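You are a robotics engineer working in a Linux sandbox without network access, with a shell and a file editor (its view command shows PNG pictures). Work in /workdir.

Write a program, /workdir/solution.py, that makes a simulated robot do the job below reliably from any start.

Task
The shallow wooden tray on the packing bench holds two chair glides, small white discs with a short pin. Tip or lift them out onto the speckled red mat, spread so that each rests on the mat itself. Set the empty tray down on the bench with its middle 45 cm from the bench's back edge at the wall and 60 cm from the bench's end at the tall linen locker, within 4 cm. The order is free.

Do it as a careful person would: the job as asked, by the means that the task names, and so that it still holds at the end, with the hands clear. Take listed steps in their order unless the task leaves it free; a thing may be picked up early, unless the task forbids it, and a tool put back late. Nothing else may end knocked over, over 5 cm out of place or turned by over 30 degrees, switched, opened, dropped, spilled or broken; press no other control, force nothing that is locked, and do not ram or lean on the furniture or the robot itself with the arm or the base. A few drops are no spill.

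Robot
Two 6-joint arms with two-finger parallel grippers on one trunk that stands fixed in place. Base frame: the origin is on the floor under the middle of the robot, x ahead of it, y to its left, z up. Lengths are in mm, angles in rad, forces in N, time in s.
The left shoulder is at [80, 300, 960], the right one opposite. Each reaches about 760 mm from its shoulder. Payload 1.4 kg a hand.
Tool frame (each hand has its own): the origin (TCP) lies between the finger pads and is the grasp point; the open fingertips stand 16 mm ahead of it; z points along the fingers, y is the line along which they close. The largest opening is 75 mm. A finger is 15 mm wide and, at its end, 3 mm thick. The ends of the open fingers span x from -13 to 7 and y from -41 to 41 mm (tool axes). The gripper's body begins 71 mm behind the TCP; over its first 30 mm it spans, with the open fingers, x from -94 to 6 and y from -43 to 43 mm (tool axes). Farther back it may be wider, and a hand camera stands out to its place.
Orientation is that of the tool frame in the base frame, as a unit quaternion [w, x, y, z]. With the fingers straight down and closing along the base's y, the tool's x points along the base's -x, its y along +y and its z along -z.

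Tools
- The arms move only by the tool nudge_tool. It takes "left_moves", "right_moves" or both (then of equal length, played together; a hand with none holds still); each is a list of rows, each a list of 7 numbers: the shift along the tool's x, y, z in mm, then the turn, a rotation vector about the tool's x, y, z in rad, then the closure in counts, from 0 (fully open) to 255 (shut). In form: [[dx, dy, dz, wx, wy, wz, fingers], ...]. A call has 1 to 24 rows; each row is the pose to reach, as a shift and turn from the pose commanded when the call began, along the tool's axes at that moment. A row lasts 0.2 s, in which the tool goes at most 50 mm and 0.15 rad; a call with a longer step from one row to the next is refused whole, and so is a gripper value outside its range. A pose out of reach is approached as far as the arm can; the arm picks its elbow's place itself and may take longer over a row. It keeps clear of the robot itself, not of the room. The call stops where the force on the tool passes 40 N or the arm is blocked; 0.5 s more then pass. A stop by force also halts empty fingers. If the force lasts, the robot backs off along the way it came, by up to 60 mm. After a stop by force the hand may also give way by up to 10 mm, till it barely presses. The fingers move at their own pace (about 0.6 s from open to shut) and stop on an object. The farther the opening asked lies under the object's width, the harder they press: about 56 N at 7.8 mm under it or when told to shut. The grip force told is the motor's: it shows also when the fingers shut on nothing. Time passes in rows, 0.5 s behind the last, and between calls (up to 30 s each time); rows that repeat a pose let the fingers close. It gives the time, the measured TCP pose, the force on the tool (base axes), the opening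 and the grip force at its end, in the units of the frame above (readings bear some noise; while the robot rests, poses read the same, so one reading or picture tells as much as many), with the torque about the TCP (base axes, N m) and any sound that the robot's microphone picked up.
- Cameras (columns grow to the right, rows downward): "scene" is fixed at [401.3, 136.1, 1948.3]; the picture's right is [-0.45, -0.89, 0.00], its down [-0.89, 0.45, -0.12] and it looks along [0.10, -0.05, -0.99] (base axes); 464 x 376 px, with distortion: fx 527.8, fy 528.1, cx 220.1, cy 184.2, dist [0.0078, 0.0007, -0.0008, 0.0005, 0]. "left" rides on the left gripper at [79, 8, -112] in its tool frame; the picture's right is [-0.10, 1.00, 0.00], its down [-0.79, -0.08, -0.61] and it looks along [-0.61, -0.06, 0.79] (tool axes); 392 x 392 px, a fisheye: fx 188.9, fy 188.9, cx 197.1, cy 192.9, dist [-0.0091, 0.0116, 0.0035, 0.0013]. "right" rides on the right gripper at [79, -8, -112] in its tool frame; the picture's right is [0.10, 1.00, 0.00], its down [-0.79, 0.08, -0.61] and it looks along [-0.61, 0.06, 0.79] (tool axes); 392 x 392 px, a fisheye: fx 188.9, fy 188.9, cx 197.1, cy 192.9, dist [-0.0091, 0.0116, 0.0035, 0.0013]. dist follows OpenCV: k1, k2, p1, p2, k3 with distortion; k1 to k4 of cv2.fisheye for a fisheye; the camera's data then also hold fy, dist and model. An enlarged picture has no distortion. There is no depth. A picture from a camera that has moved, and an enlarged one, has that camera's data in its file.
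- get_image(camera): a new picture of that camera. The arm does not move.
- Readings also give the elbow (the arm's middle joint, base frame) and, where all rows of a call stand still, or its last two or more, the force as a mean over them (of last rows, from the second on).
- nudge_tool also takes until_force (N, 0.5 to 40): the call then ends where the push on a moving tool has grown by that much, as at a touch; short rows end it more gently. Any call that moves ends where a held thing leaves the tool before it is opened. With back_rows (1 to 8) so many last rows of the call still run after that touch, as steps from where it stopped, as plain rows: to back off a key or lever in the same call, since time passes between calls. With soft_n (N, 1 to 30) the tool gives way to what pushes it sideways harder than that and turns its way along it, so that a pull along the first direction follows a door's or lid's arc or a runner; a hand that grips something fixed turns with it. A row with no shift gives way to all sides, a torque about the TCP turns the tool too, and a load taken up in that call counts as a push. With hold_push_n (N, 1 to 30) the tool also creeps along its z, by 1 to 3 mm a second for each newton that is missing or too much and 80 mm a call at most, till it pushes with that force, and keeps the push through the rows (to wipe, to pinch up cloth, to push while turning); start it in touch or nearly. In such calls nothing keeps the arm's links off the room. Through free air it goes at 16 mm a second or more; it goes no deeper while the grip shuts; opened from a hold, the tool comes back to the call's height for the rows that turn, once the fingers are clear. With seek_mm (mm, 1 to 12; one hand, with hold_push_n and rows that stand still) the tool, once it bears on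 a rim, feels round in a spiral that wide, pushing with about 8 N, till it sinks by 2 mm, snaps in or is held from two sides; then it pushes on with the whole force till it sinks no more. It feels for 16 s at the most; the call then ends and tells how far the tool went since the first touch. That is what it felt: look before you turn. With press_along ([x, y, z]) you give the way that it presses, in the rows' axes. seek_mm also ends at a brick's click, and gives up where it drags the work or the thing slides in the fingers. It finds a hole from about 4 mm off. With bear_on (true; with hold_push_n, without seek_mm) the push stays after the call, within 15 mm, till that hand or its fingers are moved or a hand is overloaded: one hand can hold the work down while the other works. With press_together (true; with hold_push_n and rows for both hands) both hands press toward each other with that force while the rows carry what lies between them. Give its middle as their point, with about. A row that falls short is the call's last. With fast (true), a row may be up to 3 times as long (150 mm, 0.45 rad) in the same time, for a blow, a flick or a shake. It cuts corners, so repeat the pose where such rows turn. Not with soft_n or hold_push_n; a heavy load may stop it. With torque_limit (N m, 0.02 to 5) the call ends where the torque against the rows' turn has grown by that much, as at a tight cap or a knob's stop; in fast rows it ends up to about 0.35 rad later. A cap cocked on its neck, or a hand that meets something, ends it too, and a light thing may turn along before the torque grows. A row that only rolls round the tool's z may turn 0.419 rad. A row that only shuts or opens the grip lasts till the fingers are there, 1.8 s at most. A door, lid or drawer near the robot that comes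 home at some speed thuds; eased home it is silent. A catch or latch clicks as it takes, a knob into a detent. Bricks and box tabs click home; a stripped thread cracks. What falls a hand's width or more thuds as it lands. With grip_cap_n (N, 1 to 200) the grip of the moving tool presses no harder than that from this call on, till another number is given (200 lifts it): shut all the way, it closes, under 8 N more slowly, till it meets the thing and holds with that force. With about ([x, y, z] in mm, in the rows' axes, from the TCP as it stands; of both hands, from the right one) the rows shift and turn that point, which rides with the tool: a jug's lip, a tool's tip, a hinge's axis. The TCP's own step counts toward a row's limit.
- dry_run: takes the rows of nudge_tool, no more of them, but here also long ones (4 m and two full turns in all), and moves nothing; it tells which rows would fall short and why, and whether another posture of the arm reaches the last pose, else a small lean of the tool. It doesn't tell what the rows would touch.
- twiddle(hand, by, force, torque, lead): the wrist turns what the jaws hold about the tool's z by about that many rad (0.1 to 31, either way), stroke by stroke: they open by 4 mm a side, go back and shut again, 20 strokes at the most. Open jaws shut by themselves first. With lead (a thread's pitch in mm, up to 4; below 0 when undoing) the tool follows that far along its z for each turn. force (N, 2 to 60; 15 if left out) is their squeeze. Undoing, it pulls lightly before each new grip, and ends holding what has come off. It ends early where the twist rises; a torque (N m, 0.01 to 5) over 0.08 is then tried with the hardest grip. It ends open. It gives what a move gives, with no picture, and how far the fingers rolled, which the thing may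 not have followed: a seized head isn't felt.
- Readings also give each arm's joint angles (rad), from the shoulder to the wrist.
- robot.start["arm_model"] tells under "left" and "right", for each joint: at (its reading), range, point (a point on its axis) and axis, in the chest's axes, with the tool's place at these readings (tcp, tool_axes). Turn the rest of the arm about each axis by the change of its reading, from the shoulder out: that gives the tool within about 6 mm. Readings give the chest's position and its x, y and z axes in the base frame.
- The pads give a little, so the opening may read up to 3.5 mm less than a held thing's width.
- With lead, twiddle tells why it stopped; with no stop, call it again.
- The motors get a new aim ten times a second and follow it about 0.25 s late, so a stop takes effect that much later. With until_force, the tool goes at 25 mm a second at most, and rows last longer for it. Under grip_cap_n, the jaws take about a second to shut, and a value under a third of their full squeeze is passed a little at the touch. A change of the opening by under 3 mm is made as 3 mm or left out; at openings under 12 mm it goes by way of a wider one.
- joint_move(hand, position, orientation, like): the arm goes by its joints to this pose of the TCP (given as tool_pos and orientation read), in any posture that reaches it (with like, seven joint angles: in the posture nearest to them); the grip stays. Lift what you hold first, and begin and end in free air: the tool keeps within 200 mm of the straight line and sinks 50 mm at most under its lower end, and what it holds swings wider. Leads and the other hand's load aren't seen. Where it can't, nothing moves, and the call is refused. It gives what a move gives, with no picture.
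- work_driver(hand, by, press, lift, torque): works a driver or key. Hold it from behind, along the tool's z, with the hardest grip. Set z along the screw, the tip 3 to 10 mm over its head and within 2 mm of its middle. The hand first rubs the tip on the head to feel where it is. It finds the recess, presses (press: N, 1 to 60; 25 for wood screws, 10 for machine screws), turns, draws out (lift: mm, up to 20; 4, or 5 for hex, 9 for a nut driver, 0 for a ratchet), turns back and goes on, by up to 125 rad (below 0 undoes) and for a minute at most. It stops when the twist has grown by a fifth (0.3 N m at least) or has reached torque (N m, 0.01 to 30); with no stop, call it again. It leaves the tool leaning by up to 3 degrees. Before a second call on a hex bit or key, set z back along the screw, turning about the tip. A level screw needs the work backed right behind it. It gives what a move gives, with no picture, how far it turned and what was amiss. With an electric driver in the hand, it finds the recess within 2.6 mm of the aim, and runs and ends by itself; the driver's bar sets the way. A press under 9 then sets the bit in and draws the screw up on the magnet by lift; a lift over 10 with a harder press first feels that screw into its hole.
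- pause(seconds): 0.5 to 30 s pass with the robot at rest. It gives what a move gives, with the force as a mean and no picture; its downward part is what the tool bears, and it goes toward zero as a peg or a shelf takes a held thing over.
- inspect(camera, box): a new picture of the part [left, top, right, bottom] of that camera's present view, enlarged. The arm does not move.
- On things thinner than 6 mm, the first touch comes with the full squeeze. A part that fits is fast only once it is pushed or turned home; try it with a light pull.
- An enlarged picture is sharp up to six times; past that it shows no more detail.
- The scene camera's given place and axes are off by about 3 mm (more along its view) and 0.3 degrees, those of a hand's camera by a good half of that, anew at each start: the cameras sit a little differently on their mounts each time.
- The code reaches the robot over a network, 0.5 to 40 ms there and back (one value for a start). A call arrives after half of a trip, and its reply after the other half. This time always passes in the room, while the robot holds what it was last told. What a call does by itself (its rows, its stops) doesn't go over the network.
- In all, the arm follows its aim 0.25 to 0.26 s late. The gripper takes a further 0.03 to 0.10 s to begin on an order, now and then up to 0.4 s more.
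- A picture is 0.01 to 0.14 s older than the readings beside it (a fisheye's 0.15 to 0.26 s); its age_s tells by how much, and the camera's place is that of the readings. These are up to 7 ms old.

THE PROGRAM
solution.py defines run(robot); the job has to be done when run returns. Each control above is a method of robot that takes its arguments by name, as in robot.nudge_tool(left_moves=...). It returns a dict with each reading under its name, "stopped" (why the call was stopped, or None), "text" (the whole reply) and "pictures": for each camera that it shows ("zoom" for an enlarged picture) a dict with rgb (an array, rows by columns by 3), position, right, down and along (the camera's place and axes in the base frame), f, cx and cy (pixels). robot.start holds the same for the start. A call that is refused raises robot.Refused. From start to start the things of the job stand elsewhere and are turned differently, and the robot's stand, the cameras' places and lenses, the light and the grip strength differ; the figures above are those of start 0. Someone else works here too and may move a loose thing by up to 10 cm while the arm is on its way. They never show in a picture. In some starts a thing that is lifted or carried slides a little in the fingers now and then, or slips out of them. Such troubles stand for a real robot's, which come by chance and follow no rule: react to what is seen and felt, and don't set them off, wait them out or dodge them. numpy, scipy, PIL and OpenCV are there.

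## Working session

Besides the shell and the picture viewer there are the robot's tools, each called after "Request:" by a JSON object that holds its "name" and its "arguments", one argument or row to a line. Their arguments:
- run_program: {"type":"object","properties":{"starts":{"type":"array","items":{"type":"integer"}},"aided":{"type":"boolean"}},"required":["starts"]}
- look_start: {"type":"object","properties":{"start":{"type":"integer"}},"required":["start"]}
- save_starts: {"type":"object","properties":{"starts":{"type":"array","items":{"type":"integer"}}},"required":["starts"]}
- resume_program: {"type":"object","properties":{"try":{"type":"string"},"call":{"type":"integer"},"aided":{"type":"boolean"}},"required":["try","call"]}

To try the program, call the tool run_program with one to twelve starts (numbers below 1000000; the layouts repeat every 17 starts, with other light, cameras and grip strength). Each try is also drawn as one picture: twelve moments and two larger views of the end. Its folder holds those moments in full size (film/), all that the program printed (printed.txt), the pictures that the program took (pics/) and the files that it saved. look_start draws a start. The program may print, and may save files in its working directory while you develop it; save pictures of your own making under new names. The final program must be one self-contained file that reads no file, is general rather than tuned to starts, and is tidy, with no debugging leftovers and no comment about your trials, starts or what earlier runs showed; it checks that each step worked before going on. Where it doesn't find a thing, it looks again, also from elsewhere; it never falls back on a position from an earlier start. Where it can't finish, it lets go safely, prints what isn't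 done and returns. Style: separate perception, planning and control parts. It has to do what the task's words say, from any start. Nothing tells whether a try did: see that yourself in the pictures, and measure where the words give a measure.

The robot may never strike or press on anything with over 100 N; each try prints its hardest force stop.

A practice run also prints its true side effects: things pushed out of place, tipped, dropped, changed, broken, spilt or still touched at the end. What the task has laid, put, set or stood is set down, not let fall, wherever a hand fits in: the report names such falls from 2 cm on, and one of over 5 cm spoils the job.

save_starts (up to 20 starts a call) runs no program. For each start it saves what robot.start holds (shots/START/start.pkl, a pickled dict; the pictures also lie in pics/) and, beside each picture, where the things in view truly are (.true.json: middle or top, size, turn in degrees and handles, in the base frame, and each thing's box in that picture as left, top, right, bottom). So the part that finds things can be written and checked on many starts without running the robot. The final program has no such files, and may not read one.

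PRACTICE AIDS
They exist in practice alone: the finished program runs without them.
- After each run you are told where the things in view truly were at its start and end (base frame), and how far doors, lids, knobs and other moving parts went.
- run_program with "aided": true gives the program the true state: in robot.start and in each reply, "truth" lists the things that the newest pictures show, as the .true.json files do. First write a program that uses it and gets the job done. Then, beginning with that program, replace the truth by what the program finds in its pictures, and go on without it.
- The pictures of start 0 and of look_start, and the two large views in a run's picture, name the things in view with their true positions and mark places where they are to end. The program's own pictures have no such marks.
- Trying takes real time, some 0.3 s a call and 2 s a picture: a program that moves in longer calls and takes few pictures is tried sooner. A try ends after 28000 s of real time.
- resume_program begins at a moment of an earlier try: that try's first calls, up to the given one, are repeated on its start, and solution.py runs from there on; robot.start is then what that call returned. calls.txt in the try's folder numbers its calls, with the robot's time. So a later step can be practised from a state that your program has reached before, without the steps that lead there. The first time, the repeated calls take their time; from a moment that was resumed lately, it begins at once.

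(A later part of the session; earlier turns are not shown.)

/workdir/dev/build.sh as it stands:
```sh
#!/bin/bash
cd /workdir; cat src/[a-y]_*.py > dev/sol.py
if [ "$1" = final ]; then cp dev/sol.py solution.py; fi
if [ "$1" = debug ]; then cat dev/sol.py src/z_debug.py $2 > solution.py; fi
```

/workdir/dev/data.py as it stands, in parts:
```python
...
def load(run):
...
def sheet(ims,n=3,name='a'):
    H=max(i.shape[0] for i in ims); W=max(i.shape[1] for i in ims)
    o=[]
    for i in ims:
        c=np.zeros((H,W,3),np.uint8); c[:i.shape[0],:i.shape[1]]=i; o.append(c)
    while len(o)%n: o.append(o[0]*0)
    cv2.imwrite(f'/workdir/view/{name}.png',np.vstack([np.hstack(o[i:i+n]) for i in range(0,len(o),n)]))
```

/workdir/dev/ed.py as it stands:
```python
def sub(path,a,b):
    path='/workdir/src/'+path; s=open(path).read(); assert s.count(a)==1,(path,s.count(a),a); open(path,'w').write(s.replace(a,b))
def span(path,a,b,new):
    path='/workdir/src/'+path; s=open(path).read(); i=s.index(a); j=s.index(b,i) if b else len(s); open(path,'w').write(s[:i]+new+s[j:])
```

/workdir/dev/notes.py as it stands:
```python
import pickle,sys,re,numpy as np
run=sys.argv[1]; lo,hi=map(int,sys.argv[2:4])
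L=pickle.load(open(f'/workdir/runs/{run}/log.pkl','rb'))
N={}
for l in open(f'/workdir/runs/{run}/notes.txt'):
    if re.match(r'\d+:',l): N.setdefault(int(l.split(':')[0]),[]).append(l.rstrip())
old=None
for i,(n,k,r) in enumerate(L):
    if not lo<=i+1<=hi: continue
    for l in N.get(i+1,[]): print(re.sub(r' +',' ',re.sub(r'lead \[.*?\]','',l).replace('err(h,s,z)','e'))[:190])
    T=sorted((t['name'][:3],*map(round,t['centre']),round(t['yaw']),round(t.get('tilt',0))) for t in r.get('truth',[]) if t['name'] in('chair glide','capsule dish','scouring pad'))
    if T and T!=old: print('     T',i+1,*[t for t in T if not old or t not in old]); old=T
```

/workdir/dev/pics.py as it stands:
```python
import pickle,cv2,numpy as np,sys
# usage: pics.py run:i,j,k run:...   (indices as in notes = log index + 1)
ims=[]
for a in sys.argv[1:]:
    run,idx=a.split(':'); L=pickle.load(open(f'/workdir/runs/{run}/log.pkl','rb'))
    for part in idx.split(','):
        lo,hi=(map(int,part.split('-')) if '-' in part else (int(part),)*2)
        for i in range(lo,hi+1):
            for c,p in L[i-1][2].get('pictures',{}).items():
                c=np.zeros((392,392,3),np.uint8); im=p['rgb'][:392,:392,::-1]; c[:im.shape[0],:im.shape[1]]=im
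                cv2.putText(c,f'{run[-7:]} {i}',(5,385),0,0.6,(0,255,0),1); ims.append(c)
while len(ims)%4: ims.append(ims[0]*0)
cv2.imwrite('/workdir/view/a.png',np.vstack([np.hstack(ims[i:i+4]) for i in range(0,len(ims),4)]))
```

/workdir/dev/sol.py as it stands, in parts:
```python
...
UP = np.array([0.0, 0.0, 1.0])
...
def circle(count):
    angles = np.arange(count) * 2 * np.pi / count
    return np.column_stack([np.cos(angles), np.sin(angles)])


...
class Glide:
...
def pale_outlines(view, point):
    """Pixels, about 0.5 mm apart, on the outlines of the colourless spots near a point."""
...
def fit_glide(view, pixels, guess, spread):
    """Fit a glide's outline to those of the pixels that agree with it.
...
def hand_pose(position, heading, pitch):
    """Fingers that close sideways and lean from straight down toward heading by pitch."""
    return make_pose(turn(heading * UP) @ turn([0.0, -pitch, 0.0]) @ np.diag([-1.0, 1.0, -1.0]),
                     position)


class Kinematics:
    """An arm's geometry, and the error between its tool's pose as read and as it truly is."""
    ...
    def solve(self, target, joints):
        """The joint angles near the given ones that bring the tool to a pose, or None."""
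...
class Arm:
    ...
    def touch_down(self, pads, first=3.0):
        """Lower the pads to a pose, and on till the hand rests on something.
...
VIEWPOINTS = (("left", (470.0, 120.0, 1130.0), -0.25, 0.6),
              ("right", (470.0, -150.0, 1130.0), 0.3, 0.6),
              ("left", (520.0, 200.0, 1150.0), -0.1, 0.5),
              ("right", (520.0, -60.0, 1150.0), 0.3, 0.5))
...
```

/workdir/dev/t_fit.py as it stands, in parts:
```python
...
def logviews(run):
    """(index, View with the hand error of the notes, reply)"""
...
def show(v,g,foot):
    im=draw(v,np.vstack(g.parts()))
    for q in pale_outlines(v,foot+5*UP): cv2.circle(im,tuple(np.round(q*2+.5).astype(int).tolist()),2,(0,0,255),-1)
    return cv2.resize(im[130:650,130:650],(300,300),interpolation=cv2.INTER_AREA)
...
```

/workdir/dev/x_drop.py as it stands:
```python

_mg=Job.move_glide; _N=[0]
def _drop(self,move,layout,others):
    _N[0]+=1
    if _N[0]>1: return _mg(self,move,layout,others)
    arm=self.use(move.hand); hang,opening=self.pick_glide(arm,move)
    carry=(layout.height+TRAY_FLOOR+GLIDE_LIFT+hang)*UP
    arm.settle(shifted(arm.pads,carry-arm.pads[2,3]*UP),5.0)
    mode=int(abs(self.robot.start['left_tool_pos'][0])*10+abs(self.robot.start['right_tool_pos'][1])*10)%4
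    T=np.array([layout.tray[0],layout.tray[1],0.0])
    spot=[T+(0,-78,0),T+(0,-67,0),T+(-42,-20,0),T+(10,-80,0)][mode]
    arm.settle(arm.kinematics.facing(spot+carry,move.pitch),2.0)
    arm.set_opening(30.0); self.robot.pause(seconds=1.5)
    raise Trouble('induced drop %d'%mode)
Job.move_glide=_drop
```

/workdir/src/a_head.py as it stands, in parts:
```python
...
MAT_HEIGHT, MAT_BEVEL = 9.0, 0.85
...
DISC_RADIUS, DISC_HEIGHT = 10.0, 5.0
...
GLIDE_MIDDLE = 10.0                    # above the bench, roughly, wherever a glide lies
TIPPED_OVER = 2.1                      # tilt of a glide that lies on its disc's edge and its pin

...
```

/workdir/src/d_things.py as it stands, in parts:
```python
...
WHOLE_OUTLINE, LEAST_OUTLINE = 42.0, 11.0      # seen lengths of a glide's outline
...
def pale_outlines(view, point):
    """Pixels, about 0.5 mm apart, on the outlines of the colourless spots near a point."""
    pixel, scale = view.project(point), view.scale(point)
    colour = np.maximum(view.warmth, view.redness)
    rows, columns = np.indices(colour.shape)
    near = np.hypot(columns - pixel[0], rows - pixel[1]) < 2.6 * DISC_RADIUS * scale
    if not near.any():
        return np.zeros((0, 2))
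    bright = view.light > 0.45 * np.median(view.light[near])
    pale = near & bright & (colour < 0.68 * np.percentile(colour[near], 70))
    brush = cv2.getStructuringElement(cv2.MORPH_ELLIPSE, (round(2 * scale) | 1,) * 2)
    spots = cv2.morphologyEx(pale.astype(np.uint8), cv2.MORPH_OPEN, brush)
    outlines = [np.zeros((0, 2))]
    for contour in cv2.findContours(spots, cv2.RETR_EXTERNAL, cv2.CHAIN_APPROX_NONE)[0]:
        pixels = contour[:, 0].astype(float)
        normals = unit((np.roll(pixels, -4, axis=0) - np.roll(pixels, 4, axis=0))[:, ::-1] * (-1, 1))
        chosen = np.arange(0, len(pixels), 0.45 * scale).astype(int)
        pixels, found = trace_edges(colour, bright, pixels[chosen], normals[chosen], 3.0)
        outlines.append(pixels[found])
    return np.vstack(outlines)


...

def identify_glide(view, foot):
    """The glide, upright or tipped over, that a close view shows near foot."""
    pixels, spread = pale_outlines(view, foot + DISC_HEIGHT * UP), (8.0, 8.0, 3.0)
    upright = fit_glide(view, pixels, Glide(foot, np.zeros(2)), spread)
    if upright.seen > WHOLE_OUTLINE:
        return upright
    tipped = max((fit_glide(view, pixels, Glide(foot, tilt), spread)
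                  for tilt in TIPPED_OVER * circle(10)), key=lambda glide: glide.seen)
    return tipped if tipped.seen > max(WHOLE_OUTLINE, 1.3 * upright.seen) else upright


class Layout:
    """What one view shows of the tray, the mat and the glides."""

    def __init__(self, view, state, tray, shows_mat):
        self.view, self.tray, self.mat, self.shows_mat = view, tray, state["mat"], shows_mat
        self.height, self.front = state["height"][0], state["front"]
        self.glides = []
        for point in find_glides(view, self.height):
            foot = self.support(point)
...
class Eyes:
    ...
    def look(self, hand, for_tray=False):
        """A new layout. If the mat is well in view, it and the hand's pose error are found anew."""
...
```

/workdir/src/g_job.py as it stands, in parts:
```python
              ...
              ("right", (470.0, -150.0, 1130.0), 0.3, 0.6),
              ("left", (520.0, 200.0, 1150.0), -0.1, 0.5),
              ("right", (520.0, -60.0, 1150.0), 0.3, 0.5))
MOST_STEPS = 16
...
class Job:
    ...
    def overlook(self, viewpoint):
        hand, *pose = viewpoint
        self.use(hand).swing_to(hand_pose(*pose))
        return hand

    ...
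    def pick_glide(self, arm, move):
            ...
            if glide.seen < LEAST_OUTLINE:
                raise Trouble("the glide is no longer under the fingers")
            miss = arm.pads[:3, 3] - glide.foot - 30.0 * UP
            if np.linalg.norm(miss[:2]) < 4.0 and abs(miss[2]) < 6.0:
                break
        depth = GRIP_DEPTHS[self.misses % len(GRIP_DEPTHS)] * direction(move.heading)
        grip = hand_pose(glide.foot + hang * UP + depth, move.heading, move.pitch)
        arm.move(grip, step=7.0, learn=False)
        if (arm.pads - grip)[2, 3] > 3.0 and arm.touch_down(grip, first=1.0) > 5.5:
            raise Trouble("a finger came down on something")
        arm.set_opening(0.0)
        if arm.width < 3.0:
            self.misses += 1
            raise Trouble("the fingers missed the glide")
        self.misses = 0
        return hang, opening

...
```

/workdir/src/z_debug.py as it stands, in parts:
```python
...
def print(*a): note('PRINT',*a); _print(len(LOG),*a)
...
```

Request:
{"name": "run_program", "arguments": {
  "starts": [264,211,51,53],
  "aided": true
}}

```text
start 264: the program ran to its end; ended at 298 s after 274 calls; force stops 0; side effects: glide spare tipped; picture: runs/024_start264/film.png
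truly, at the start (base frame, mm): chair glide middle [600.0, 188.0, 871.0], turned 90.0 degrees; scouring pad middle [562.0, -7.0, 865.0], turned -18.0 degrees; chair glide middle [600.0, 128.0, 871.0], turned 90.0 degrees; capsule dish middle [600.0, 158.0, 869.0], turned 90.0 degrees; packing bench top [570.0, 150.0, 860.0], turned -90.0 degrees; rechargeable battery middle [513.0, -202.0, 871.0], turned -90.0 degrees; rechargeable battery middle [532.0, -202.0, 871.0], turned -90.0 degrees; battery tray middle [540.0, -202.0, 867.0], turned -90.0 degrees; rechargeable battery middle [551.0, -202.0, 871.0], turned -90.0 degrees; rechargeable battery middle [570.0, -202.0, 871.0], turned -90.0 degrees; battery test key middle [635.0, -197.0, 880.0], slid to -0.0 (shut 0.0, open 2.0); battery tester middle [653.0, -162.0, 874.0], turned -90.0 degrees; tablet drawer middle [655.0, 370.0, 727.0], slid to 0.0 (shut 0.0, open 330.0); tester contact spring middle [672.0, -138.0, 884.0], slid to -0.0 (shut 0.0, open 4.0); refill beaker middle [560.0, 600.0, 900.0], turned -90.0 degrees; bag sealer middle [722.0, 420.0, 902.0], turned -90.0 degrees
truly, at the end (base frame, mm): chair glide middle [600.0, 188.0, 871.0], turned 90.0 degrees; scouring pad middle [562.0, -7.0, 865.0], turned -18.0 degrees; chair glide middle [611.0, 38.0, 871.0], turned 84.0 degrees; capsule dish middle [600.0, 158.0, 869.0], turned 90.0 degrees; packing bench top [570.0, 150.0, 860.0], turned -90.0 degrees; rechargeable battery middle [513.0, -202.0, 871.0], turned -90.0 degrees; rechargeable battery middle [532.0, -202.0, 871.0], turned -90.0 degrees; battery tray middle [540.0, -202.0, 867.0], turned -90.0 degrees; rechargeable battery middle [551.0, -202.0, 871.0], turned -90.0 degrees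; rechargeable battery middle [570.0, -202.0, 871.0], turned -90.0 degrees; battery test key middle [635.0, -197.0, 880.0], slid to -0.0 (shut 0.0, open 2.0); refill beaker middle [560.0, 600.0, 900.0], turned -90.0 degrees; battery tester middle [653.0, -162.0, 874.0], turned -90.0 degrees; linen locker door middle [568.0, -660.0, 955.0], turned to 0.0 degrees (shut 0.0, open 88.0)
truly, parts that move: battery test key slides from 0 (shut) to 2 (open) mm: -0 at the start, -0 to -0 on the way, -0 at the end; tablet drawer slides from 0 (shut) to 330 (open) mm: 0 at the start, 0 to 0 on the way, 0 at the end; tester contact spring slides from 0 (shut) to 4 (open) mm: -0 at the start, -0 to -0 on the way, -0 at the end; soap drawer slides from 0 (shut) to 330 (open) mm: -0 at the start, -0 to -0 on the way, -0 at the end; linen locker door turns from 0 (shut) to 88 (open) degrees: 0 at the start, 0 to 0 on the way, 0 at the end; seal time dial turns from 0 (shut) to 200 (open) degrees: 0 at the start, 0 to 0 on the way, 0 at the end
36 Trouble: induced drop 3
52 Trouble: it found no way there; nothing moved
66 Trouble: it found no way there; nothing moved
81 Trouble: it found no way there; nothing moved
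96 Trouble: it found no way there; nothing moved
111 Trouble: it found no way there; nothing moved
128 Trouble: it found no way there; nothing moved
142 Trouble: it found no way there; nothing moved
157 Trouble: it found no way there; nothing moved
172 Trouble: it found no way there; nothing moved
187 Trouble: it found no way there; nothing moved
203 Trouble: it found no way there; nothing moved
216 Trouble: it found no way there; nothing moved
231 Trouble: it found no way there; nothing moved
246 Trouble: it found no way there; nothing moved
260 Trouble: it found no way there; nothing moved
260 Not done: 2 of the glides not on the mat; the tray is not in its place

start 211: the program ran to its end; ended at 123 s after 91 calls; force stops 0; side effects: none; picture: runs/024_start211/film.png
truly, at the start (base frame, mm): chair glide middle [621.0, 200.0, 871.0], turned 90.0 degrees; scouring pad middle [596.0, -12.0, 865.0], turned -5.0 degrees; chair glide middle [621.0, 140.0, 871.0], turned 90.0 degrees; capsule dish middle [621.0, 170.0, 869.0], turned 90.0 degrees; packing bench top [570.0, 200.0, 860.0], turned -90.0 degrees; rechargeable battery middle [534.0, -190.0, 871.0], turned -90.0 degrees; rechargeable battery middle [553.0, -190.0, 871.0], turned -90.0 degrees; battery tray middle [561.0, -190.0, 867.0], turned -90.0 degrees; rechargeable battery middle [572.0, -190.0, 871.0], turned -90.0 degrees; rechargeable battery middle [591.0, -190.0, 871.0], turned -90.0 degrees; battery tester middle [674.0, -150.0, 874.0], turned -90.0 degrees; linen locker door middle [568.0, -610.0, 955.0], turned to 0.0 degrees (shut 0.0, open 88.0); soap drawer middle [655.0, -40.0, 727.0], slid to -0.0 (shut 0.0, open 330.0)
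truly, at the end (base frame, mm): chair glide middle [590.0, -25.0, 876.0], turned 69.0 degrees; scouring pad middle [596.0, -12.0, 864.0], turned -5.0 degrees; chair glide middle [556.0, 8.0, 876.0], turned 75.0 degrees; capsule dish middle [543.0, 324.0, 869.0], turned 91.0 degrees; packing bench top [570.0, 200.0, 860.0], turned -90.0 degrees; rechargeable battery middle [534.0, -190.0, 871.0], turned -90.0 degrees; rechargeable battery middle [553.0, -190.0, 871.0], turned -90.0 degrees; battery tray middle [561.0, -190.0, 867.0], turned -90.0 degrees; rechargeable battery middle [572.0, -190.0, 871.0], turned -90.0 degrees; rechargeable battery middle [591.0, -190.0, 871.0], turned -90.0 degrees; linen locker door middle [568.0, -610.0, 955.0], turned to 0.0 degrees (shut 0.0, open 88.0); battery test key middle [656.0, -185.0, 880.0], slid to -0.0 (shut 0.0, open 2.0); refill beaker middle [560.0, 650.0, 900.0], turned -90.0 degrees
truly, parts that move: linen locker door turns from 0 (shut) to 88 (open) degrees: 0 at the start, 0 to 0 on the way, 0 at the end; soap drawer slides from 0 (shut) to 330 (open) mm: -0 at the start, -0 to -0 on the way, -0 at the end; battery test key slides from 0 (shut) to 2 (open) mm: -0 at the start, -0 to -0 on the way, -0 at the end; seal time dial turns from 0 (shut) to 200 (open) degrees: 0 at the start, 0 to 0 on the way, 0 at the end; tablet drawer slides from 0 (shut) to 330 (open) mm: 0 at the start, 0 to 0 on the way, 0 at the end; sealer arm turns from -32 (shut) to 0 (open) degrees: -32 at the start, -32 to -32 on the way, -32 at the end; charge key slides from 0 (shut) to 2 (open) mm: -0 at the start, -0 to -0 on the way, -0 at the end; refill drawer slides from 0 (shut) to 330 (open) mm: 0 at the start, 0 to 0 on the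 way, 0 at the end
26 Trouble: the glide is no longer under the fingers
92 Done.

start 51: the program ran to its end; ended at 135 s after 103 calls; force stops 0; side effects: glide spare tipped; picture: runs/024_start51/film.png
truly, at the start (base frame, mm): chair glide middle [578.0, 100.0, 871.0], turned 90.0 degrees; scouring pad middle [542.0, -118.0, 865.0], turned 172.0 degrees; chair glide middle [578.0, 40.0, 871.0], turned 90.0 degrees; capsule dish middle [578.0, 70.0, 869.0], turned 90.0 degrees; packing bench top [570.0, 100.0, 860.0], turned -90.0 degrees; rechargeable battery middle [491.0, -290.0, 871.0], turned -90.0 degrees; rechargeable battery middle [510.0, -290.0, 871.0], turned -90.0 degrees; battery tray middle [518.0, -290.0, 867.0], turned -90.0 degrees; rechargeable battery middle [529.0, -290.0, 871.0], turned -90.0 degrees; rechargeable battery middle [548.0, -290.0, 871.0], turned -90.0 degrees; battery tester middle [631.0, -250.0, 874.0], turned -90.0 degrees; soap drawer middle [655.0, -140.0, 727.0], slid to -0.0 (shut 0.0, open 330.0); host's key card middle [728.0, -50.0, 861.0], turned 90.0 degrees; charge key middle [828.0, -252.0, 880.0], slid to -0.0 (shut 0.0, open 2.0); linen locker door middle [568.0, -710.0, 955.0], turned to 0.0 degrees (shut 0.0, open 88.0)
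truly, at the end (base frame, mm): chair glide middle [562.0, -107.0, 876.0], turned 73.0 degrees; scouring pad middle [544.0, -117.0, 864.0], turned 172.0 degrees; chair glide middle [510.0, -94.0, 876.0], turned -114.0 degrees; capsule dish middle [541.0, 232.0, 869.0], turned 90.0 degrees; packing bench top [570.0, 100.0, 860.0], turned -90.0 degrees; rechargeable battery middle [491.0, -290.0, 871.0], turned -90.0 degrees; rechargeable battery middle [510.0, -290.0, 871.0], turned -90.0 degrees; battery tray middle [518.0, -290.0, 867.0], turned -90.0 degrees; rechargeable battery middle [529.0, -290.0, 871.0], turned -90.0 degrees; rechargeable battery middle [548.0, -290.0, 871.0], turned -90.0 degrees; battery test key middle [613.0, -285.0, 880.0], slid to -0.0 (shut 0.0, open 2.0); refill beaker middle [560.0, 550.0, 900.0], turned -90.0 degrees; battery tester middle [631.0, -250.0, 874.0], turned -90.0 degrees
truly, parts that move: soap drawer slides from 0 (shut) to 330 (open) mm: -0 at the start, -0 to -0 on the way, -0 at the end; charge key slides from 0 (shut) to 2 (open) mm: -0 at the start, -0 to -0 on the way, -0 at the end; linen locker door turns from 0 (shut) to 88 (open) degrees: 0 at the start, 0 to 0 on the way, 0 at the end; battery test key slides from 0 (shut) to 2 (open) mm: -0 at the start, -0 to -0 on the way, -0 at the end; seal time dial turns from 0 (shut) to 200 (open) degrees: 0 at the start, 0 to 0 on the way, 0 at the end; sealer arm turns from -32 (shut) to 0 (open) degrees: -32 at the start, -32 to -32 on the way, -32 at the end; tablet drawer slides from 0 (shut) to 330 (open) mm: 0 at the start, 0 to 0 on the way, 0 at the end
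34 Trouble: induced drop 1
104 Done.

start 53: the program ran to its end; ended at 143 s after 105 calls; force stops 0; side effects: none; picture: runs/024_start53/film.png
truly, at the start (base frame, mm): chair glide middle [600.0, 107.0, 871.0], turned 90.0 degrees; scouring pad middle [533.0, -120.0, 864.0], turned 107.0 degrees; chair glide middle [600.0, 47.0, 871.0], turned 90.0 degrees; capsule dish middle [600.0, 77.0, 869.0], turned 90.0 degrees; packing bench top [570.0, 150.0, 860.0], turned -90.0 degrees; rechargeable battery middle [513.0, -283.0, 871.0], turned -90.0 degrees; rechargeable battery middle [532.0, -283.0, 871.0], turned -90.0 degrees; battery tray middle [540.0, -283.0, 867.0], turned -90.0 degrees; rechargeable battery middle [551.0, -283.0, 871.0], turned -90.0 degrees; rechargeable battery middle [570.0, -283.0, 871.0], turned -90.0 degrees; battery test key middle [635.0, -278.0, 880.0], slid to -0.0 (shut 0.0, open 2.0); battery tester middle [653.0, -243.0, 874.0], turned -90.0 degrees; soap drawer middle [655.0, -90.0, 727.0], slid to -0.0 (shut 0.0, open 330.0); linen locker door middle [568.0, -660.0, 955.0], turned to 0.0 degrees (shut 0.0, open 88.0); host's key card middle [750.0, -43.0, 861.0], turned 90.0 degrees; charge key middle [828.0, -202.0, 880.0], slid to -0.0 (shut 0.0, open 2.0)
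truly, at the end (base frame, mm): chair glide middle [528.0, -129.0, 876.0], turned 64.0 degrees; scouring pad middle [533.0, -120.0, 864.0], turned 107.0 degrees; chair glide middle [512.0, -84.0, 876.0], turned 81.0 degrees; capsule dish middle [541.0, 273.0, 869.0], turned 91.0 degrees; packing bench top [570.0, 150.0, 860.0], turned -90.0 degrees; rechargeable battery middle [513.0, -283.0, 871.0], turned -90.0 degrees; rechargeable battery middle [532.0, -283.0, 871.0], turned -90.0 degrees; battery tray middle [540.0, -283.0, 867.0], turned -90.0 degrees; rechargeable battery middle [551.0, -283.0, 871.0], turned -90.0 degrees; rechargeable battery middle [570.0, -283.0, 871.0], turned -90.0 degrees; battery test key middle [635.0, -278.0, 880.0], slid to -0.0 (shut 0.0, open 2.0); refill beaker middle [560.0, 600.0, 900.0], turned -90.0 degrees; battery tester middle [653.0, -243.0, 874.0], turned -90.0 degrees; linen locker door middle [568.0, -660.0, 955.0], turned to 0.0 degrees (shut 0.0, open 88.0)
truly, parts that move: battery test key slides from 0 (shut) to 2 (open) mm: -0 at the start, -0 to -0 on the way, -0 at the end; soap drawer slides from 0 (shut) to 330 (open) mm: -0 at the start, -0 to -0 on the way, -0 at the end; linen locker door turns from 0 (shut) to 88 (open) degrees: 0 at the start, 0 to 0 on the way, 0 at the end; charge key slides from 0 (shut) to 2 (open) mm: -0 at the start, -0 to -0 on the way, -0 at the end; seal time dial turns from 0 (shut) to 200 (open) degrees: 0 at the start, 0 to 0 on the way, 0 at the end; tablet drawer slides from 0 (shut) to 330 (open) mm: 0 at the start, 0 to 0 on the way, 0 at the end; sealer arm turns from -32 (shut) to 0 (open) degrees: -32 at the start, -32 to -32 on the way, -32 at the end
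35 Trouble: induced drop 2
106 Done.
```

```bash
cd /workdir/dev && python result.py 024 | grep -v "no way" | cut -c1-260; python notes.py 024_start264 30 68 | cut -c1-200; sed -n 36,56p ../runs/024_start264/calls.txt | cut -c1-170; python notes.py 024_start51 33 60 | cut -c1-200; python pics.py 024_start264:40-46 024_start51:38-46
```

```text
024_start51 L0 left 40,left 40,left 47,Tl35 | tray [-9.  2.] yaw 90 gl 38/876 32/876 | touch 3.1 -0.4 2.2 4.8 -2.0 | w 6.8 18.1 6.6 2.5 | shift 3.5 | calls 104
      34: PRINT Trouble: induced drop 1
024_start53 L2 left 40,left 40,left 47,Tl35 | tray [-9. -7.] yaw 91 gl 43/876 34/876 | touch 2.2 2.2 1.5 -0.6 | w 6.8 6.5 6.2 2.5 | shift 4.3 | calls 106
      35: PRINT Trouble: induced drop 2
024_start211 L7 left 40,left 40,left 40,Tl35 | tray [-7. -6.] yaw 91 gl 37/876 33/876 | touch 0.4 0.5 4.6 1.9 | w 7.0 7.0 2.6 | shift 8.5 | calls 92
      26: PRINT Trouble: the glide is no longer under the fingers
024_start264 L9 left 40 | tray [  50. -122.] yaw 90 gl -147/871 -8/871 | touch | w 6.4 | shift | calls 260
      36: PRINT Trouble: induced drop 3
      260: PRINT Not done: 2 of the glides not on the mat; the tray is not in its place
     T 30 ('cap', 600, 158, 869, 90, 0) ('cha', 600, 188, 871, 90, 0) ('cha', 601, 128, 872, 90, 0) ('sco', 562, -7, 865, -18, 0)
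31: opening 0.0 -> 6.4 grip 41.5
32: move l [598.7 129.7 908.1] e [-0.9 0.1 -0.4] w 6.4 J3 1.28
     T 32 ('cha', 600, 128, 897, 90, 0)
33: move l [605.2 78.5 908.1] e [0.4 1.3 1.3] w 6.4 J3 1.07
     T 33 ('cha', 609, 81, 899, 86, 1)
     T 34 ('cha', 611, 38, 871, 84, 39)
35: opening 30.0 -> 30.4 grip 0.1
36: PRINT Trouble: induced drop 3
37: move l [560.1 99.1 976.1] e [ 1.5 -0.3 -0.2] w 30.4 J3 1.21
40: look left True mat [557.4 -7.3 -19.1] tray [595.2 158.5 -90. ] gl [594.2 188.1 870.1] [611.6 32.8 866.1] [ 671.8 -126.9 866.1] E [ -0.5 1.3 1.5 3.6 6.1 -10.1]
41: fit [611.6 32.8 866.1] -> [614.1 33. 867. ] [-0.8 -0.5] 18.5
42: fit [ 671.8 -126.9 866.1] -> [ 687. -123.3 869.5] [ 0.5 -1.5] 14.5
43: fit [ 642.8 -170.6 866.1] -> [ 645.1 -179. 868.8] [-1.1 0.9] 16.5
48: look right True mat [557.1 -9.4 -18.5] tray [593.2 152.5 -89. ] gl [ 677. -207.3 866.1] [594.9 183.9 870.1] [609.9 39. 866.1] E [-1.5 4.5 1. 5.6 -4.5 -2.9]
49: fit [ 677. -207.3 866.1] -> [ 687.1 -209.7 869.9] [-0.4 -1.4] 12.0
50: fit [609.9 39. 866.1] -> [611.2 42.9 867.1] [-0.6 -0.3] 6.5
52: PRINT Trouble: it found no way there; nothing moved
55: look left True mat [557.7 -7. -18.8] tray [595.2 159. -90. ] gl [595.4 189.6 870.1] [609.9 34.4 866.1] [ 642. -147.6 866.1] E [ -0.5 1.2 1.6 3.9 5.6 -10.2]
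56: fit [609.9 34.4 866.1] -> [613.8 33.5 867.3] [-0.9 -0.5] 18.5
57: fit [ 642. -147.6 866.1] -> [ 646.7 -143.4 867.3] [ 0.4 -0.3] 18.0
62: look right True mat [557.2 -8.8 -18.1] tray [593.2 153.5 -89. ] gl [ 679. -205.7 866.1] [593.4 184.4 870.1] [609.8 37.5 866.1] E [-1.5 4.5 1. 5.5 -4.2 -3.3]
63: fit [ 679. -205.7 866.1] -> [ 687.5 -209.5 869.7] [-0.5 -1.3] 12.5
64: fit [609.8 37.5 866.1] -> [613.2 42.6 867.5] [-0.5 -0.2] 9.0
66: PRINT Trouble: it found no way there; nothing moved
36 44.0 s nudge_tool
37 45.2 s joint_move
38 46.2 s pause
39 46.2 s get_image
40 47.2 s inspect
41 47.7 s inspect
42 48.8 s inspect
43 51.6 s joint_move
44 52.6 s pause
45 54.0 s joint_move
46 55.0 s pause
47 55.0 s get_image
48 56.0 s inspect
49 57.5 s inspect
50 59.5 s joint_move
51 60.5 s pause
52 62.1 s joint_move
53 63.1 s pause
54 63.1 s get_image
55 64.1 s inspect
56 64.5 s inspect
33: opening 30.0 -> 29.7 grip 0.0
     T 33 ('cap', 578, 70, 869, 90, 0) ('cha', 575, 49, 871, -96, 121) ('cha', 578, 100, 871, 90, 0) ('sco', 542, -118, 865, 172, 0)
34: PRINT Trouble: induced drop 1
35: move l [535.8 30.6 968. ] e [ 0.6 -0.6 -0. ] w 29.7 J3 1.16
38: look left True mat [ 545.9 -116.2 -7.7] tray [580.1 73.5 -90. ] gl [580.9 103.3 862. ] [581.7 53.9 862. ] [ 628.3 -254.1 858. ] E [ 1.7 -2. 3.6 -5.6 0.3 -0.6]
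39: PLAN left 40 [581.7 53.9 862. ] [513.2 -96.6 867. ] True
40: move l [554.6 66.7 962. ] e [1. 1.2 1.7] w 15.4 J3 1.14
41: look left True mat [ 547.1 -120.9 -7.8] tray [580.1 73.5 -90. ] gl [584.5 47.8 862. ] [581.5 99. 862. ] E [ 1.3 -1.9 3.7 -8.5 -1.8 2.4]
42: fit [584.5 47.8 862. ] -> [583.2 50.2 859.9] [ 23. -65.9] 59.5
43: move l [583.2 50.2 892. ] e [-0.1 1.4 -0.1] w 35.4 J3 1.18
45: track [583.2 50.2 862. ] -> [584.1 49.1 863.1] [ 22.7 -87.8] 46.5
46: move l [584.1 49.1 869.1] e [ 0.2 -0.9 3.3] T w 35.4 J3 1.23
47: move l [583.7 49.3 868.1] e [ 2.8 -0.3 4.1] T w 35.4 J3 1.23
47: touch above 3.1
     T 47 ('cha', 575, 49, 871, -97, 121)
     T 48 ('cha', 576, 53, 871, -98, 121)
49: opening 0.0 -> 18.1 grip 20.8
50: move l [586. 47.3 896. ] e [ 0.5 -1. -2.1] w 18.1 J3 1.17
     T 50 ('cha', 576, 52, 891, -98, 121)
51: move l [513.2 -96.6 896. ] e [ 0.7 0.7 -1.4] w 18.1 J3 0.95
     T 51 ('cha', 506, -91, 891, -111, 121)
52: look left True mat [ 543.5 -118.5 -7.8] tray [580.1 73.5 -90. ] gl [ 545. -126.9 867. ] [ 647. -217.8 858. ] E [ 0.7 -1.9 3.7 -5.4 -0.7 5.6]
53: move l [514.6 -98.6 870. ] e [0.9 0.2 2.7] T w 18.1 J3 0.99
     T 53 ('cha', 508, -94, 876, -112, 121)
54: move l [513.5 -97.6 867. ] e [4.5 0.1 3.2] T w 18.1 J3 1.02
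     T 54 ('cha', 509, -95, 873, -113, 121) ('sco', 542, -118, 863, 172, 0)
55: move l [512.4 -96.6 864. ] e [5.5 0.2 8.6] T w 18.1 J3 1.03
55: touch above -0.4
     T 55 ('cha', 509, -95, 875, -113, 121) ('sco', 542, -119, 864, 172, 0)
     T 56 ('cha', 509, -94, 875, -115, 121) ('sco', 544, -117, 864, 172, 0)
57: opening 36.0 -> 36.1 grip 0.2
     T 57 ('cha', 510, -94, 876, -114, 121)
58: move l [511.2 -97.9 903. ] e [-1.4 -0.1 -1.9] w 36.1 J3 0.99
     T 58 ('sco', 544, -117, 865, 172, 0)
59: move l [472.6 -64. 968. ] e [ 1.6 -0.3 -0. ] w 36.1 J3 1.15
```

View /workdir/view/a.png

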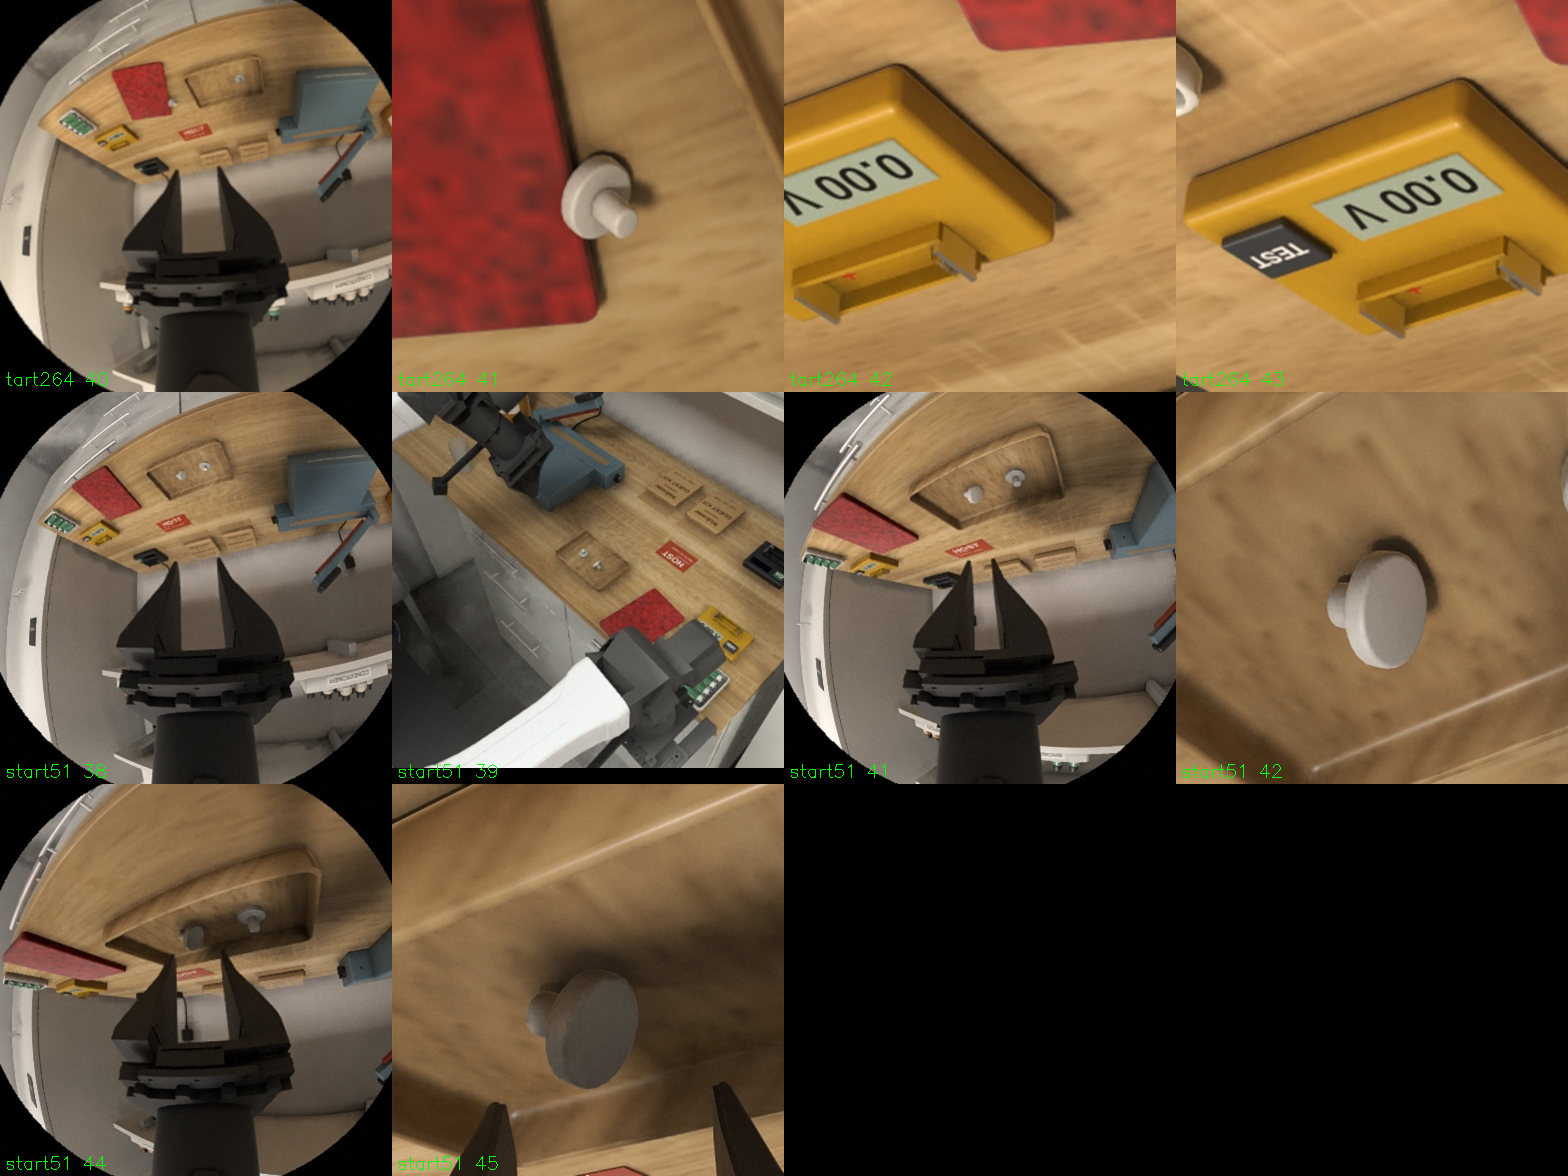

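```bash
cd /workdir/dev && cat > /tmp/y.py <<'EOF'
from t_fit import *
np.set_printoptions(precision=2)
s=pickle.load(open('/workdir/shots/200/start.pkl','rb'))
st={'left':np.zeros(6),'right':np.zeros(6)}
for hand,*pose in list(VIEWPOINTS)+[("left",(520,230,1130),-0.1,0.65),("right",(520,-80,1130),0.3,0.65),("left",(520,230,1150),-0.1,0.7),("right",(520,-60,1150),0.4,0.7),("left",(530,200,1120),-0.15,0.6),("right",(530,-60,1120),0.4,0.6)]:
    k=Kinematics(s,hand,st); j=k.solve(hand_pose(*pose),k.rest)
    print(hand,pose,None if j is None else (j,np.minimum(j-k.low,k.high-j).min().round(2)))
print(k.low,k.high)
for st0 in (200,201,202,203,204,205): 
    s=pickle.load(open(f'/workdir/shots/{st0}/start.pkl','rb')); print(s['chest position'],s['chest axes'][0])
EOF
PYTHONPATH=$PYTHONPATH:. python /tmp/y.py
```

```text
left [(470.0, 120.0, 1130.0), -0.25, 0.6] (array([0.44, 0.6 , 0.45, 1.5 , 1.68, 0.16]), np.float64(0.03))
right [(470.0, -150.0, 1130.0), 0.3, 0.6] (array([0.36, 0.48, 0.65, 1.41, 1.6 , 0.05]), np.float64(0.12))
left [(520.0, 200.0, 1150.0), -0.1, 0.5] None
right [(520.0, -60.0, 1150.0), 0.3, 0.5] None
left [(520, 230, 1130), -0.1, 0.65] (array([0.16, 0.6 , 0.48, 1.42, 1.61, 0.05]), np.float64(0.06))
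right [(520, -80, 1130), 0.3, 0.65] None
left [(520, 230, 1150), -0.1, 0.7] None
right [(520, -60, 1150), 0.4, 0.7] None
left [(530, 200, 1120), -0.15, 0.6] None
right [(530, -60, 1120), 0.4, 0.6] None
[-2.58 -1.54  0.42 -1.54  0.03 -2.06] [3.02 2.06 3.05 1.54 3.11 2.06]
[-0.1, -0.0, 960.1] [1.0, 0.0, 0.0]
[-0.0, -0.1, 960.1] [1.0, 0.0, 0.0]
[-0.1, 0.1, 960.1] [1.0, 0.0, 0.0]
[0.0, 0.1, 960.0] [1.0, 0.0, 0.0]
[-0.1, 0.1, 960.2] [1.0, 0.0, 0.0]
[0.0, -0.1, 960.1] [1.0, 0.0, 0.0]
```

```bash
cd /workdir/dev && cat > /tmp/y.py <<'EOF'
from t_fit import *
np.set_printoptions(precision=2)
s=pickle.load(open('/workdir/shots/200/start.pkl','rb'))
st={'left':np.zeros(6),'right':np.zeros(6)}
for hand,*pose in [("left",(490,240,1120),-0.15,0.6),("left",(500,230,1110),-0.15,0.55),("left",(490,220,1110),-0.15,0.55),("right",(450,-50,1110),0.45,0.6),("right",(450,-60,1110),0.4,0.6),("right",(460,-60,1100),0.4,0.55),("right",(440,-60,1120),0.4,0.6)]:
    k=Kinematics(s,hand,st); j=k.solve(hand_pose(*pose),k.rest)
    print(hand,pose,None if j is None else (j,np.minimum(j-k.low,k.high-j).min().round(2)))
EOF
PYTHONPATH=$PYTHONPATH:. python /tmp/y.py; cat > /tmp/z.py <<'EOF'
from t_fit import *
ims=[]
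for run,idx in (('024_start264',(41,50,56,64)),('024_start51',(42,45))):
    for i,v,r,N in logviews(run):
        if v.zoom and i in idx:
            foot=np.array(N[0].split('[')[1].split(']')[0].split(),float); t0=time.time()
            px=pale_outlines(v,foot+5*UP)
            G=[fit_glide(v,px,Glide(foot,t),(8,8,3)) for t in np.vstack([0.7*circle(6),2.1*circle(10)])]
            g=max(G,key=lambda g:g.seen)
            print(run,i,foot,g.foot,g.tilt*57,[x.seen for x in G],round(time.time()-t0,1)); ims.append(show(v,g,foot))
sheet(ims,6)
EOF
PYTHONPATH=$PYTHONPATH:. python /tmp/z.py
```

```text
left [(490, 240, 1120), -0.15, 0.6] (array([ 0.14,  0.41,  0.8 ,  1.33,  1.56, -0.01]), np.float64(0.21))
left [(500, 230, 1110), -0.15, 0.55] (array([0.16, 0.54, 0.63, 1.42, 1.58, 0.01]), np.float64(0.11))
left [(490, 220, 1110), -0.15, 0.55] (array([0.19, 0.48, 0.72, 1.39, 1.59, 0.03]), np.float64(0.15))
right [(450, -50, 1110), 0.45, 0.6] (array([0.59, 0.57, 0.6 , 1.38, 1.65, 0.11]), np.float64(0.16))
right [(450, -60, 1110), 0.4, 0.6] (array([0.57, 0.53, 0.66, 1.35, 1.67, 0.14]), np.float64(0.18))
right [(460, -60, 1100), 0.4, 0.55] None
right [(440, -60, 1120), 0.4, 0.6] (array([0.59, 0.53, 0.62, 1.4 , 1.68, 0.15]), np.float64(0.14))
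024_start264 41 [611.6  32.8 866.1] [608.4  34.7 865.5] [-34.2   8.3] [np.float64(9.0), np.float64(10.5), np.float64(24.5), np.float64(25.0), np.float64(17.0), np.float64(18.0), np.float64(19.5), np.float64(18.0), np.float64(21.5), np.float64(25.0), np.float64(19.5), np.float64(13.0), np.float64(12.0), np.float64(10.5), np.float64(10.0), np.float64(18.5)] 0.7
024_start264 50 [609.9  39.  866.1] [607.6  33.9 865.9] [-38.7  11.8] [np.float64(7.5), np.float64(7.5), np.float64(8.5), np.float64(14.0), np.float64(17.5), np.float64(7.0), np.float64(8.5), np.float64(6.5), np.float64(8.5), np.float64(7.0), np.float64(6.5), np.float64(6.0), np.float64(9.0), np.float64(7.5), np.float64(9.0), np.float64(15.5)] 1.0
024_start264 56 [609.9  34.4 866.1] [608.8  35.3 865.8] [-33.8   8.3] [np.float64(9.0), np.float64(10.5), np.float64(24.0), np.float64(24.5), np.float64(18.0), np.float64(17.5), np.float64(19.0), np.float64(18.5), np.float64(19.0), np.float64(24.5), np.float64(13.5), np.float64(15.0), np.float64(13.0), np.float64(22.5), np.float64(10.5), np.float64(18.5)] 0.6
024_start264 64 [609.8  37.5 866.1] [607.8  34.1 866.1] [-38.9  11.7] [np.float64(8.0), np.float64(7.5), np.float64(8.0), np.float64(15.0), np.float64(16.0), np.float64(8.5), np.float64(8.0), np.float64(7.0), np.float64(7.0), np.float64(8.5), np.float64(9.5), np.float64(8.5), np.float64(8.0), np.float64(6.5), np.float64(8.5), np.float64(16.0)] 0.9
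024_start51 42 [584.5  47.8 862. ] [583.3  50.1 859.9] [ 22.8 -65.6] [np.float64(28.0), np.float64(15.0), np.float64(36.5), np.float64(31.0), np.float64(27.5), np.float64(24.5), np.float64(53.0), np.float64(32.5), np.float64(27.0), np.float64(42.0), np.float64(33.0), np.float64(32.0), np.float64(37.5), np.float64(26.0), np.float64(59.0), np.float64(49.0)] 1.4
024_start51 45 [583.2  50.2 862. ] [579.4  52.2 864.2] [119.9   2.7] [np.float64(21.0), np.float64(21.0), np.float64(26.0), np.float64(33.0), np.float64(19.5), np.float64(20.0), np.float64(49.5), np.float64(32.5), np.float64(20.5), np.float64(32.5), np.float64(27.5), np.float64(30.0), np.float64(30.0), np.float64(18.5), np.float64(46.0), np.float64(48.0)] 1.0
```

View /workdir/view/a.png

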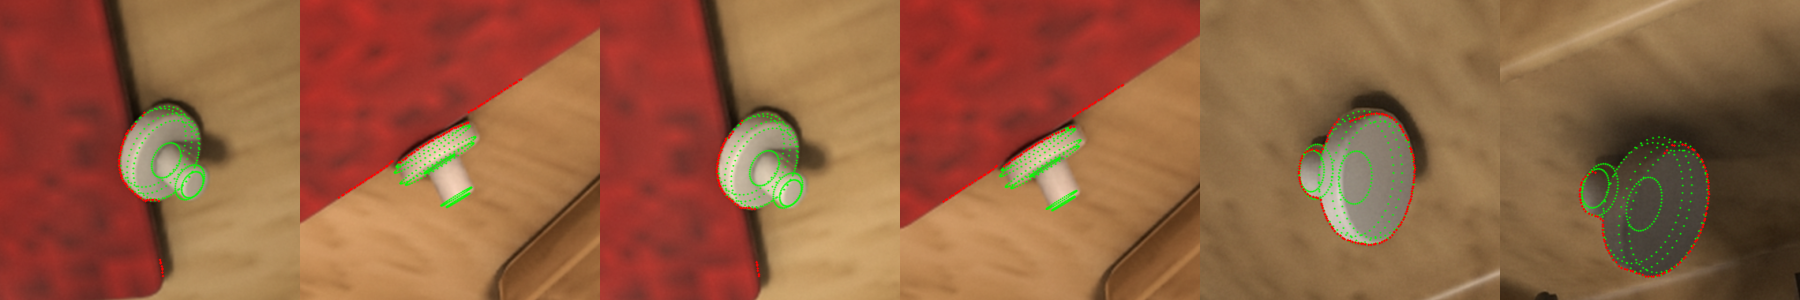

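```bash
cd /workdir/dev && cat > /tmp/x.py <<'EOF'
from ed import *
sub('d_things.py','''    pale = near & bright & (colour < 0.68 * np.percentile(colour[near], 70))
''','''    ground = min(np.percentile(colour[near], 70), 1.15 * view.wood_warmth)
    pale = near & bright & (colour < 0.68 * ground)
''')
sub('g_job.py','''              ("left", (520.0, 200.0, 1150.0), -0.1, 0.5),
              ("right", (520.0, -60.0, 1150.0), 0.3, 0.5))''','''              ("left", (500.0, 230.0, 1110.0), -0.15, 0.55),
              ("right", (450.0, -60.0, 1110.0), 0.4, 0.6))''')
EOF
PYTHONPATH=$PYTHONPATH:. python /tmp/x.py; ./build.sh debug; cat > t_lean.py <<'EOF'
from t_fit import *
from multiprocessing import Pool
def one(run):
    out=[]
    for i,v,r,N in logviews(run):
        l=[l for l in N if ' fit ' in l]
        if v.zoom and l:
            foot=np.array(l[0].split('[')[1].split(']')[0].split(),float); old=float(l[0].split()[-1])
            px=pale_outlines(v,foot+5*UP); u=fit_glide(v,px,Glide(foot,np.zeros(2)),(8,8,3))
            T=[t for t in r.get('truth',[]) if t['name']=='chair glide' and np.linalg.norm(t['centre'][:2]-foot[:2])<25]
            if u.seen>42 and abs(u.seen-old)<4: continue
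            a=max((fit_glide(v,px,Glide(foot,t),(8,8,3)) for t in 0.7*circle(6)),key=lambda g:g.seen)
            b=max((fit_glide(v,px,Glide(foot,t),(8,8,3)) for t in 2.1*circle(10)),key=lambda g:g.seen)
            out.append('%s %d old %.0f up %.0f lean %.0f/%.0f tip %.0f/%.0f true %s'%(run,i,old,u.seen,a.seen,57*np.linalg.norm(a.tilt),b.seen,57*np.linalg.norm(b.tilt),[round(t.get('tilt',0)) for t in T]))
    return out
runs=[d.split('/')[-1] for d in sorted(glob.glob('/workdir/runs/0*')) if any(d.split('/')[-1].startswith(a) for a in sys.argv[1:])]
for o in Pool(2).map(one,runs): 
    for l in o[:9]: print(l)
EOF
python t_lean.py 011 012 023 024
```

```text
023_start264 97 old 40 up 40 lean 32/33 tip 28/114 true [0]
023_start264 114 old 33 up 33 lean 18/39 tip 21/123 true [0]
024_start264 41 old 18 up 26 lean 54/36 tip 50/99 true [39]
024_start264 42 old 14 up 8 lean 10/48 tip 8/124 true []
024_start264 43 old 16 up 16 lean 30/47 tip 28/133 true []
024_start264 49 old 12 up 9 lean 10/58 tip 14/120 true []
024_start264 50 old 6 up 15 lean 63/40 tip 32/130 true [39]
024_start264 56 old 18 up 26 lean 54/37 tip 50/99 true [39]
024_start264 57 old 18 up 18 lean 17/26 tip 29/132 true []
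024_start264 63 old 12 up 9 lean 20/45 tip 13/89 true []
024_start264 64 old 9 up 14 lean 62/40 tip 32/129 true [39]
024_start51 42 old 60 up 30 lean 36/15 tip 59/69 true [121]
```

```bash
cd /workdir/dev && cat > /tmp/x.py <<'EOF'
from ed import *
span('d_things.py','def identify_glide(','class Layout:','''def identify_glide(view, foot):
    """The glide, upright, leaning or tipped over, that a close view shows near foot."""
    pixels, spread = pale_outlines(view, foot + DISC_HEIGHT * UP), (8.0, 8.0, 3.0)
    upright = fit_glide(view, pixels, Glide(foot, np.zeros(2)), spread)
    if upright.seen > WHOLE_OUTLINE:
        return upright
    tilts = np.vstack([LEANING * circle(6), TIPPED_OVER * circle(10)])
    tilted = max((fit_glide(view, pixels, Glide(foot, tilt), spread) for tilt in tilts),
                 key=lambda glide: glide.seen)
    return tilted if tilted.seen > max(WHOLE_OUTLINE, 1.3 * upright.seen) else upright


''')
sub('a_head.py','''TIPPED_OVER = 2.1 ''','''LEANING = 0.7                          # tilt of a glide that leans on the mat's edge
TIPPED_OVER = 2.1 ''')
sub('g_job.py','''        if (arm.pads - grip)[2, 3] > 3.0 and arm.touch_down(grip, first=1.0) > 5.5:
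''','''        leeway = 5.5 if glide.upright else MAT_HEIGHT + 2.0
        if (arm.pads - grip)[2, 3] > 3.0 and arm.touch_down(grip, first=1.0) > leeway:
''')
EOF
PYTHONPATH=$PYTHONPATH:. python /tmp/x.py; cat > x_views.py <<'EOF'

_obs=Job.observe; _M=[0]
def _o(self):
    _M[0]+=1
    if _M[0]==1:
        for vp in VIEWPOINTS[2:]:
            hand=self.overlook(vp); self.eyes.state[hand]=self.usual_errors[hand]; self.eyes.look(hand,for_tray=True)
    return _obs(self)
Job.observe=_o
EOF
cat x_drop.py x_views.py > x_both.py; ./build.sh debug dev/x_both.py
```

```text
(no output)
```

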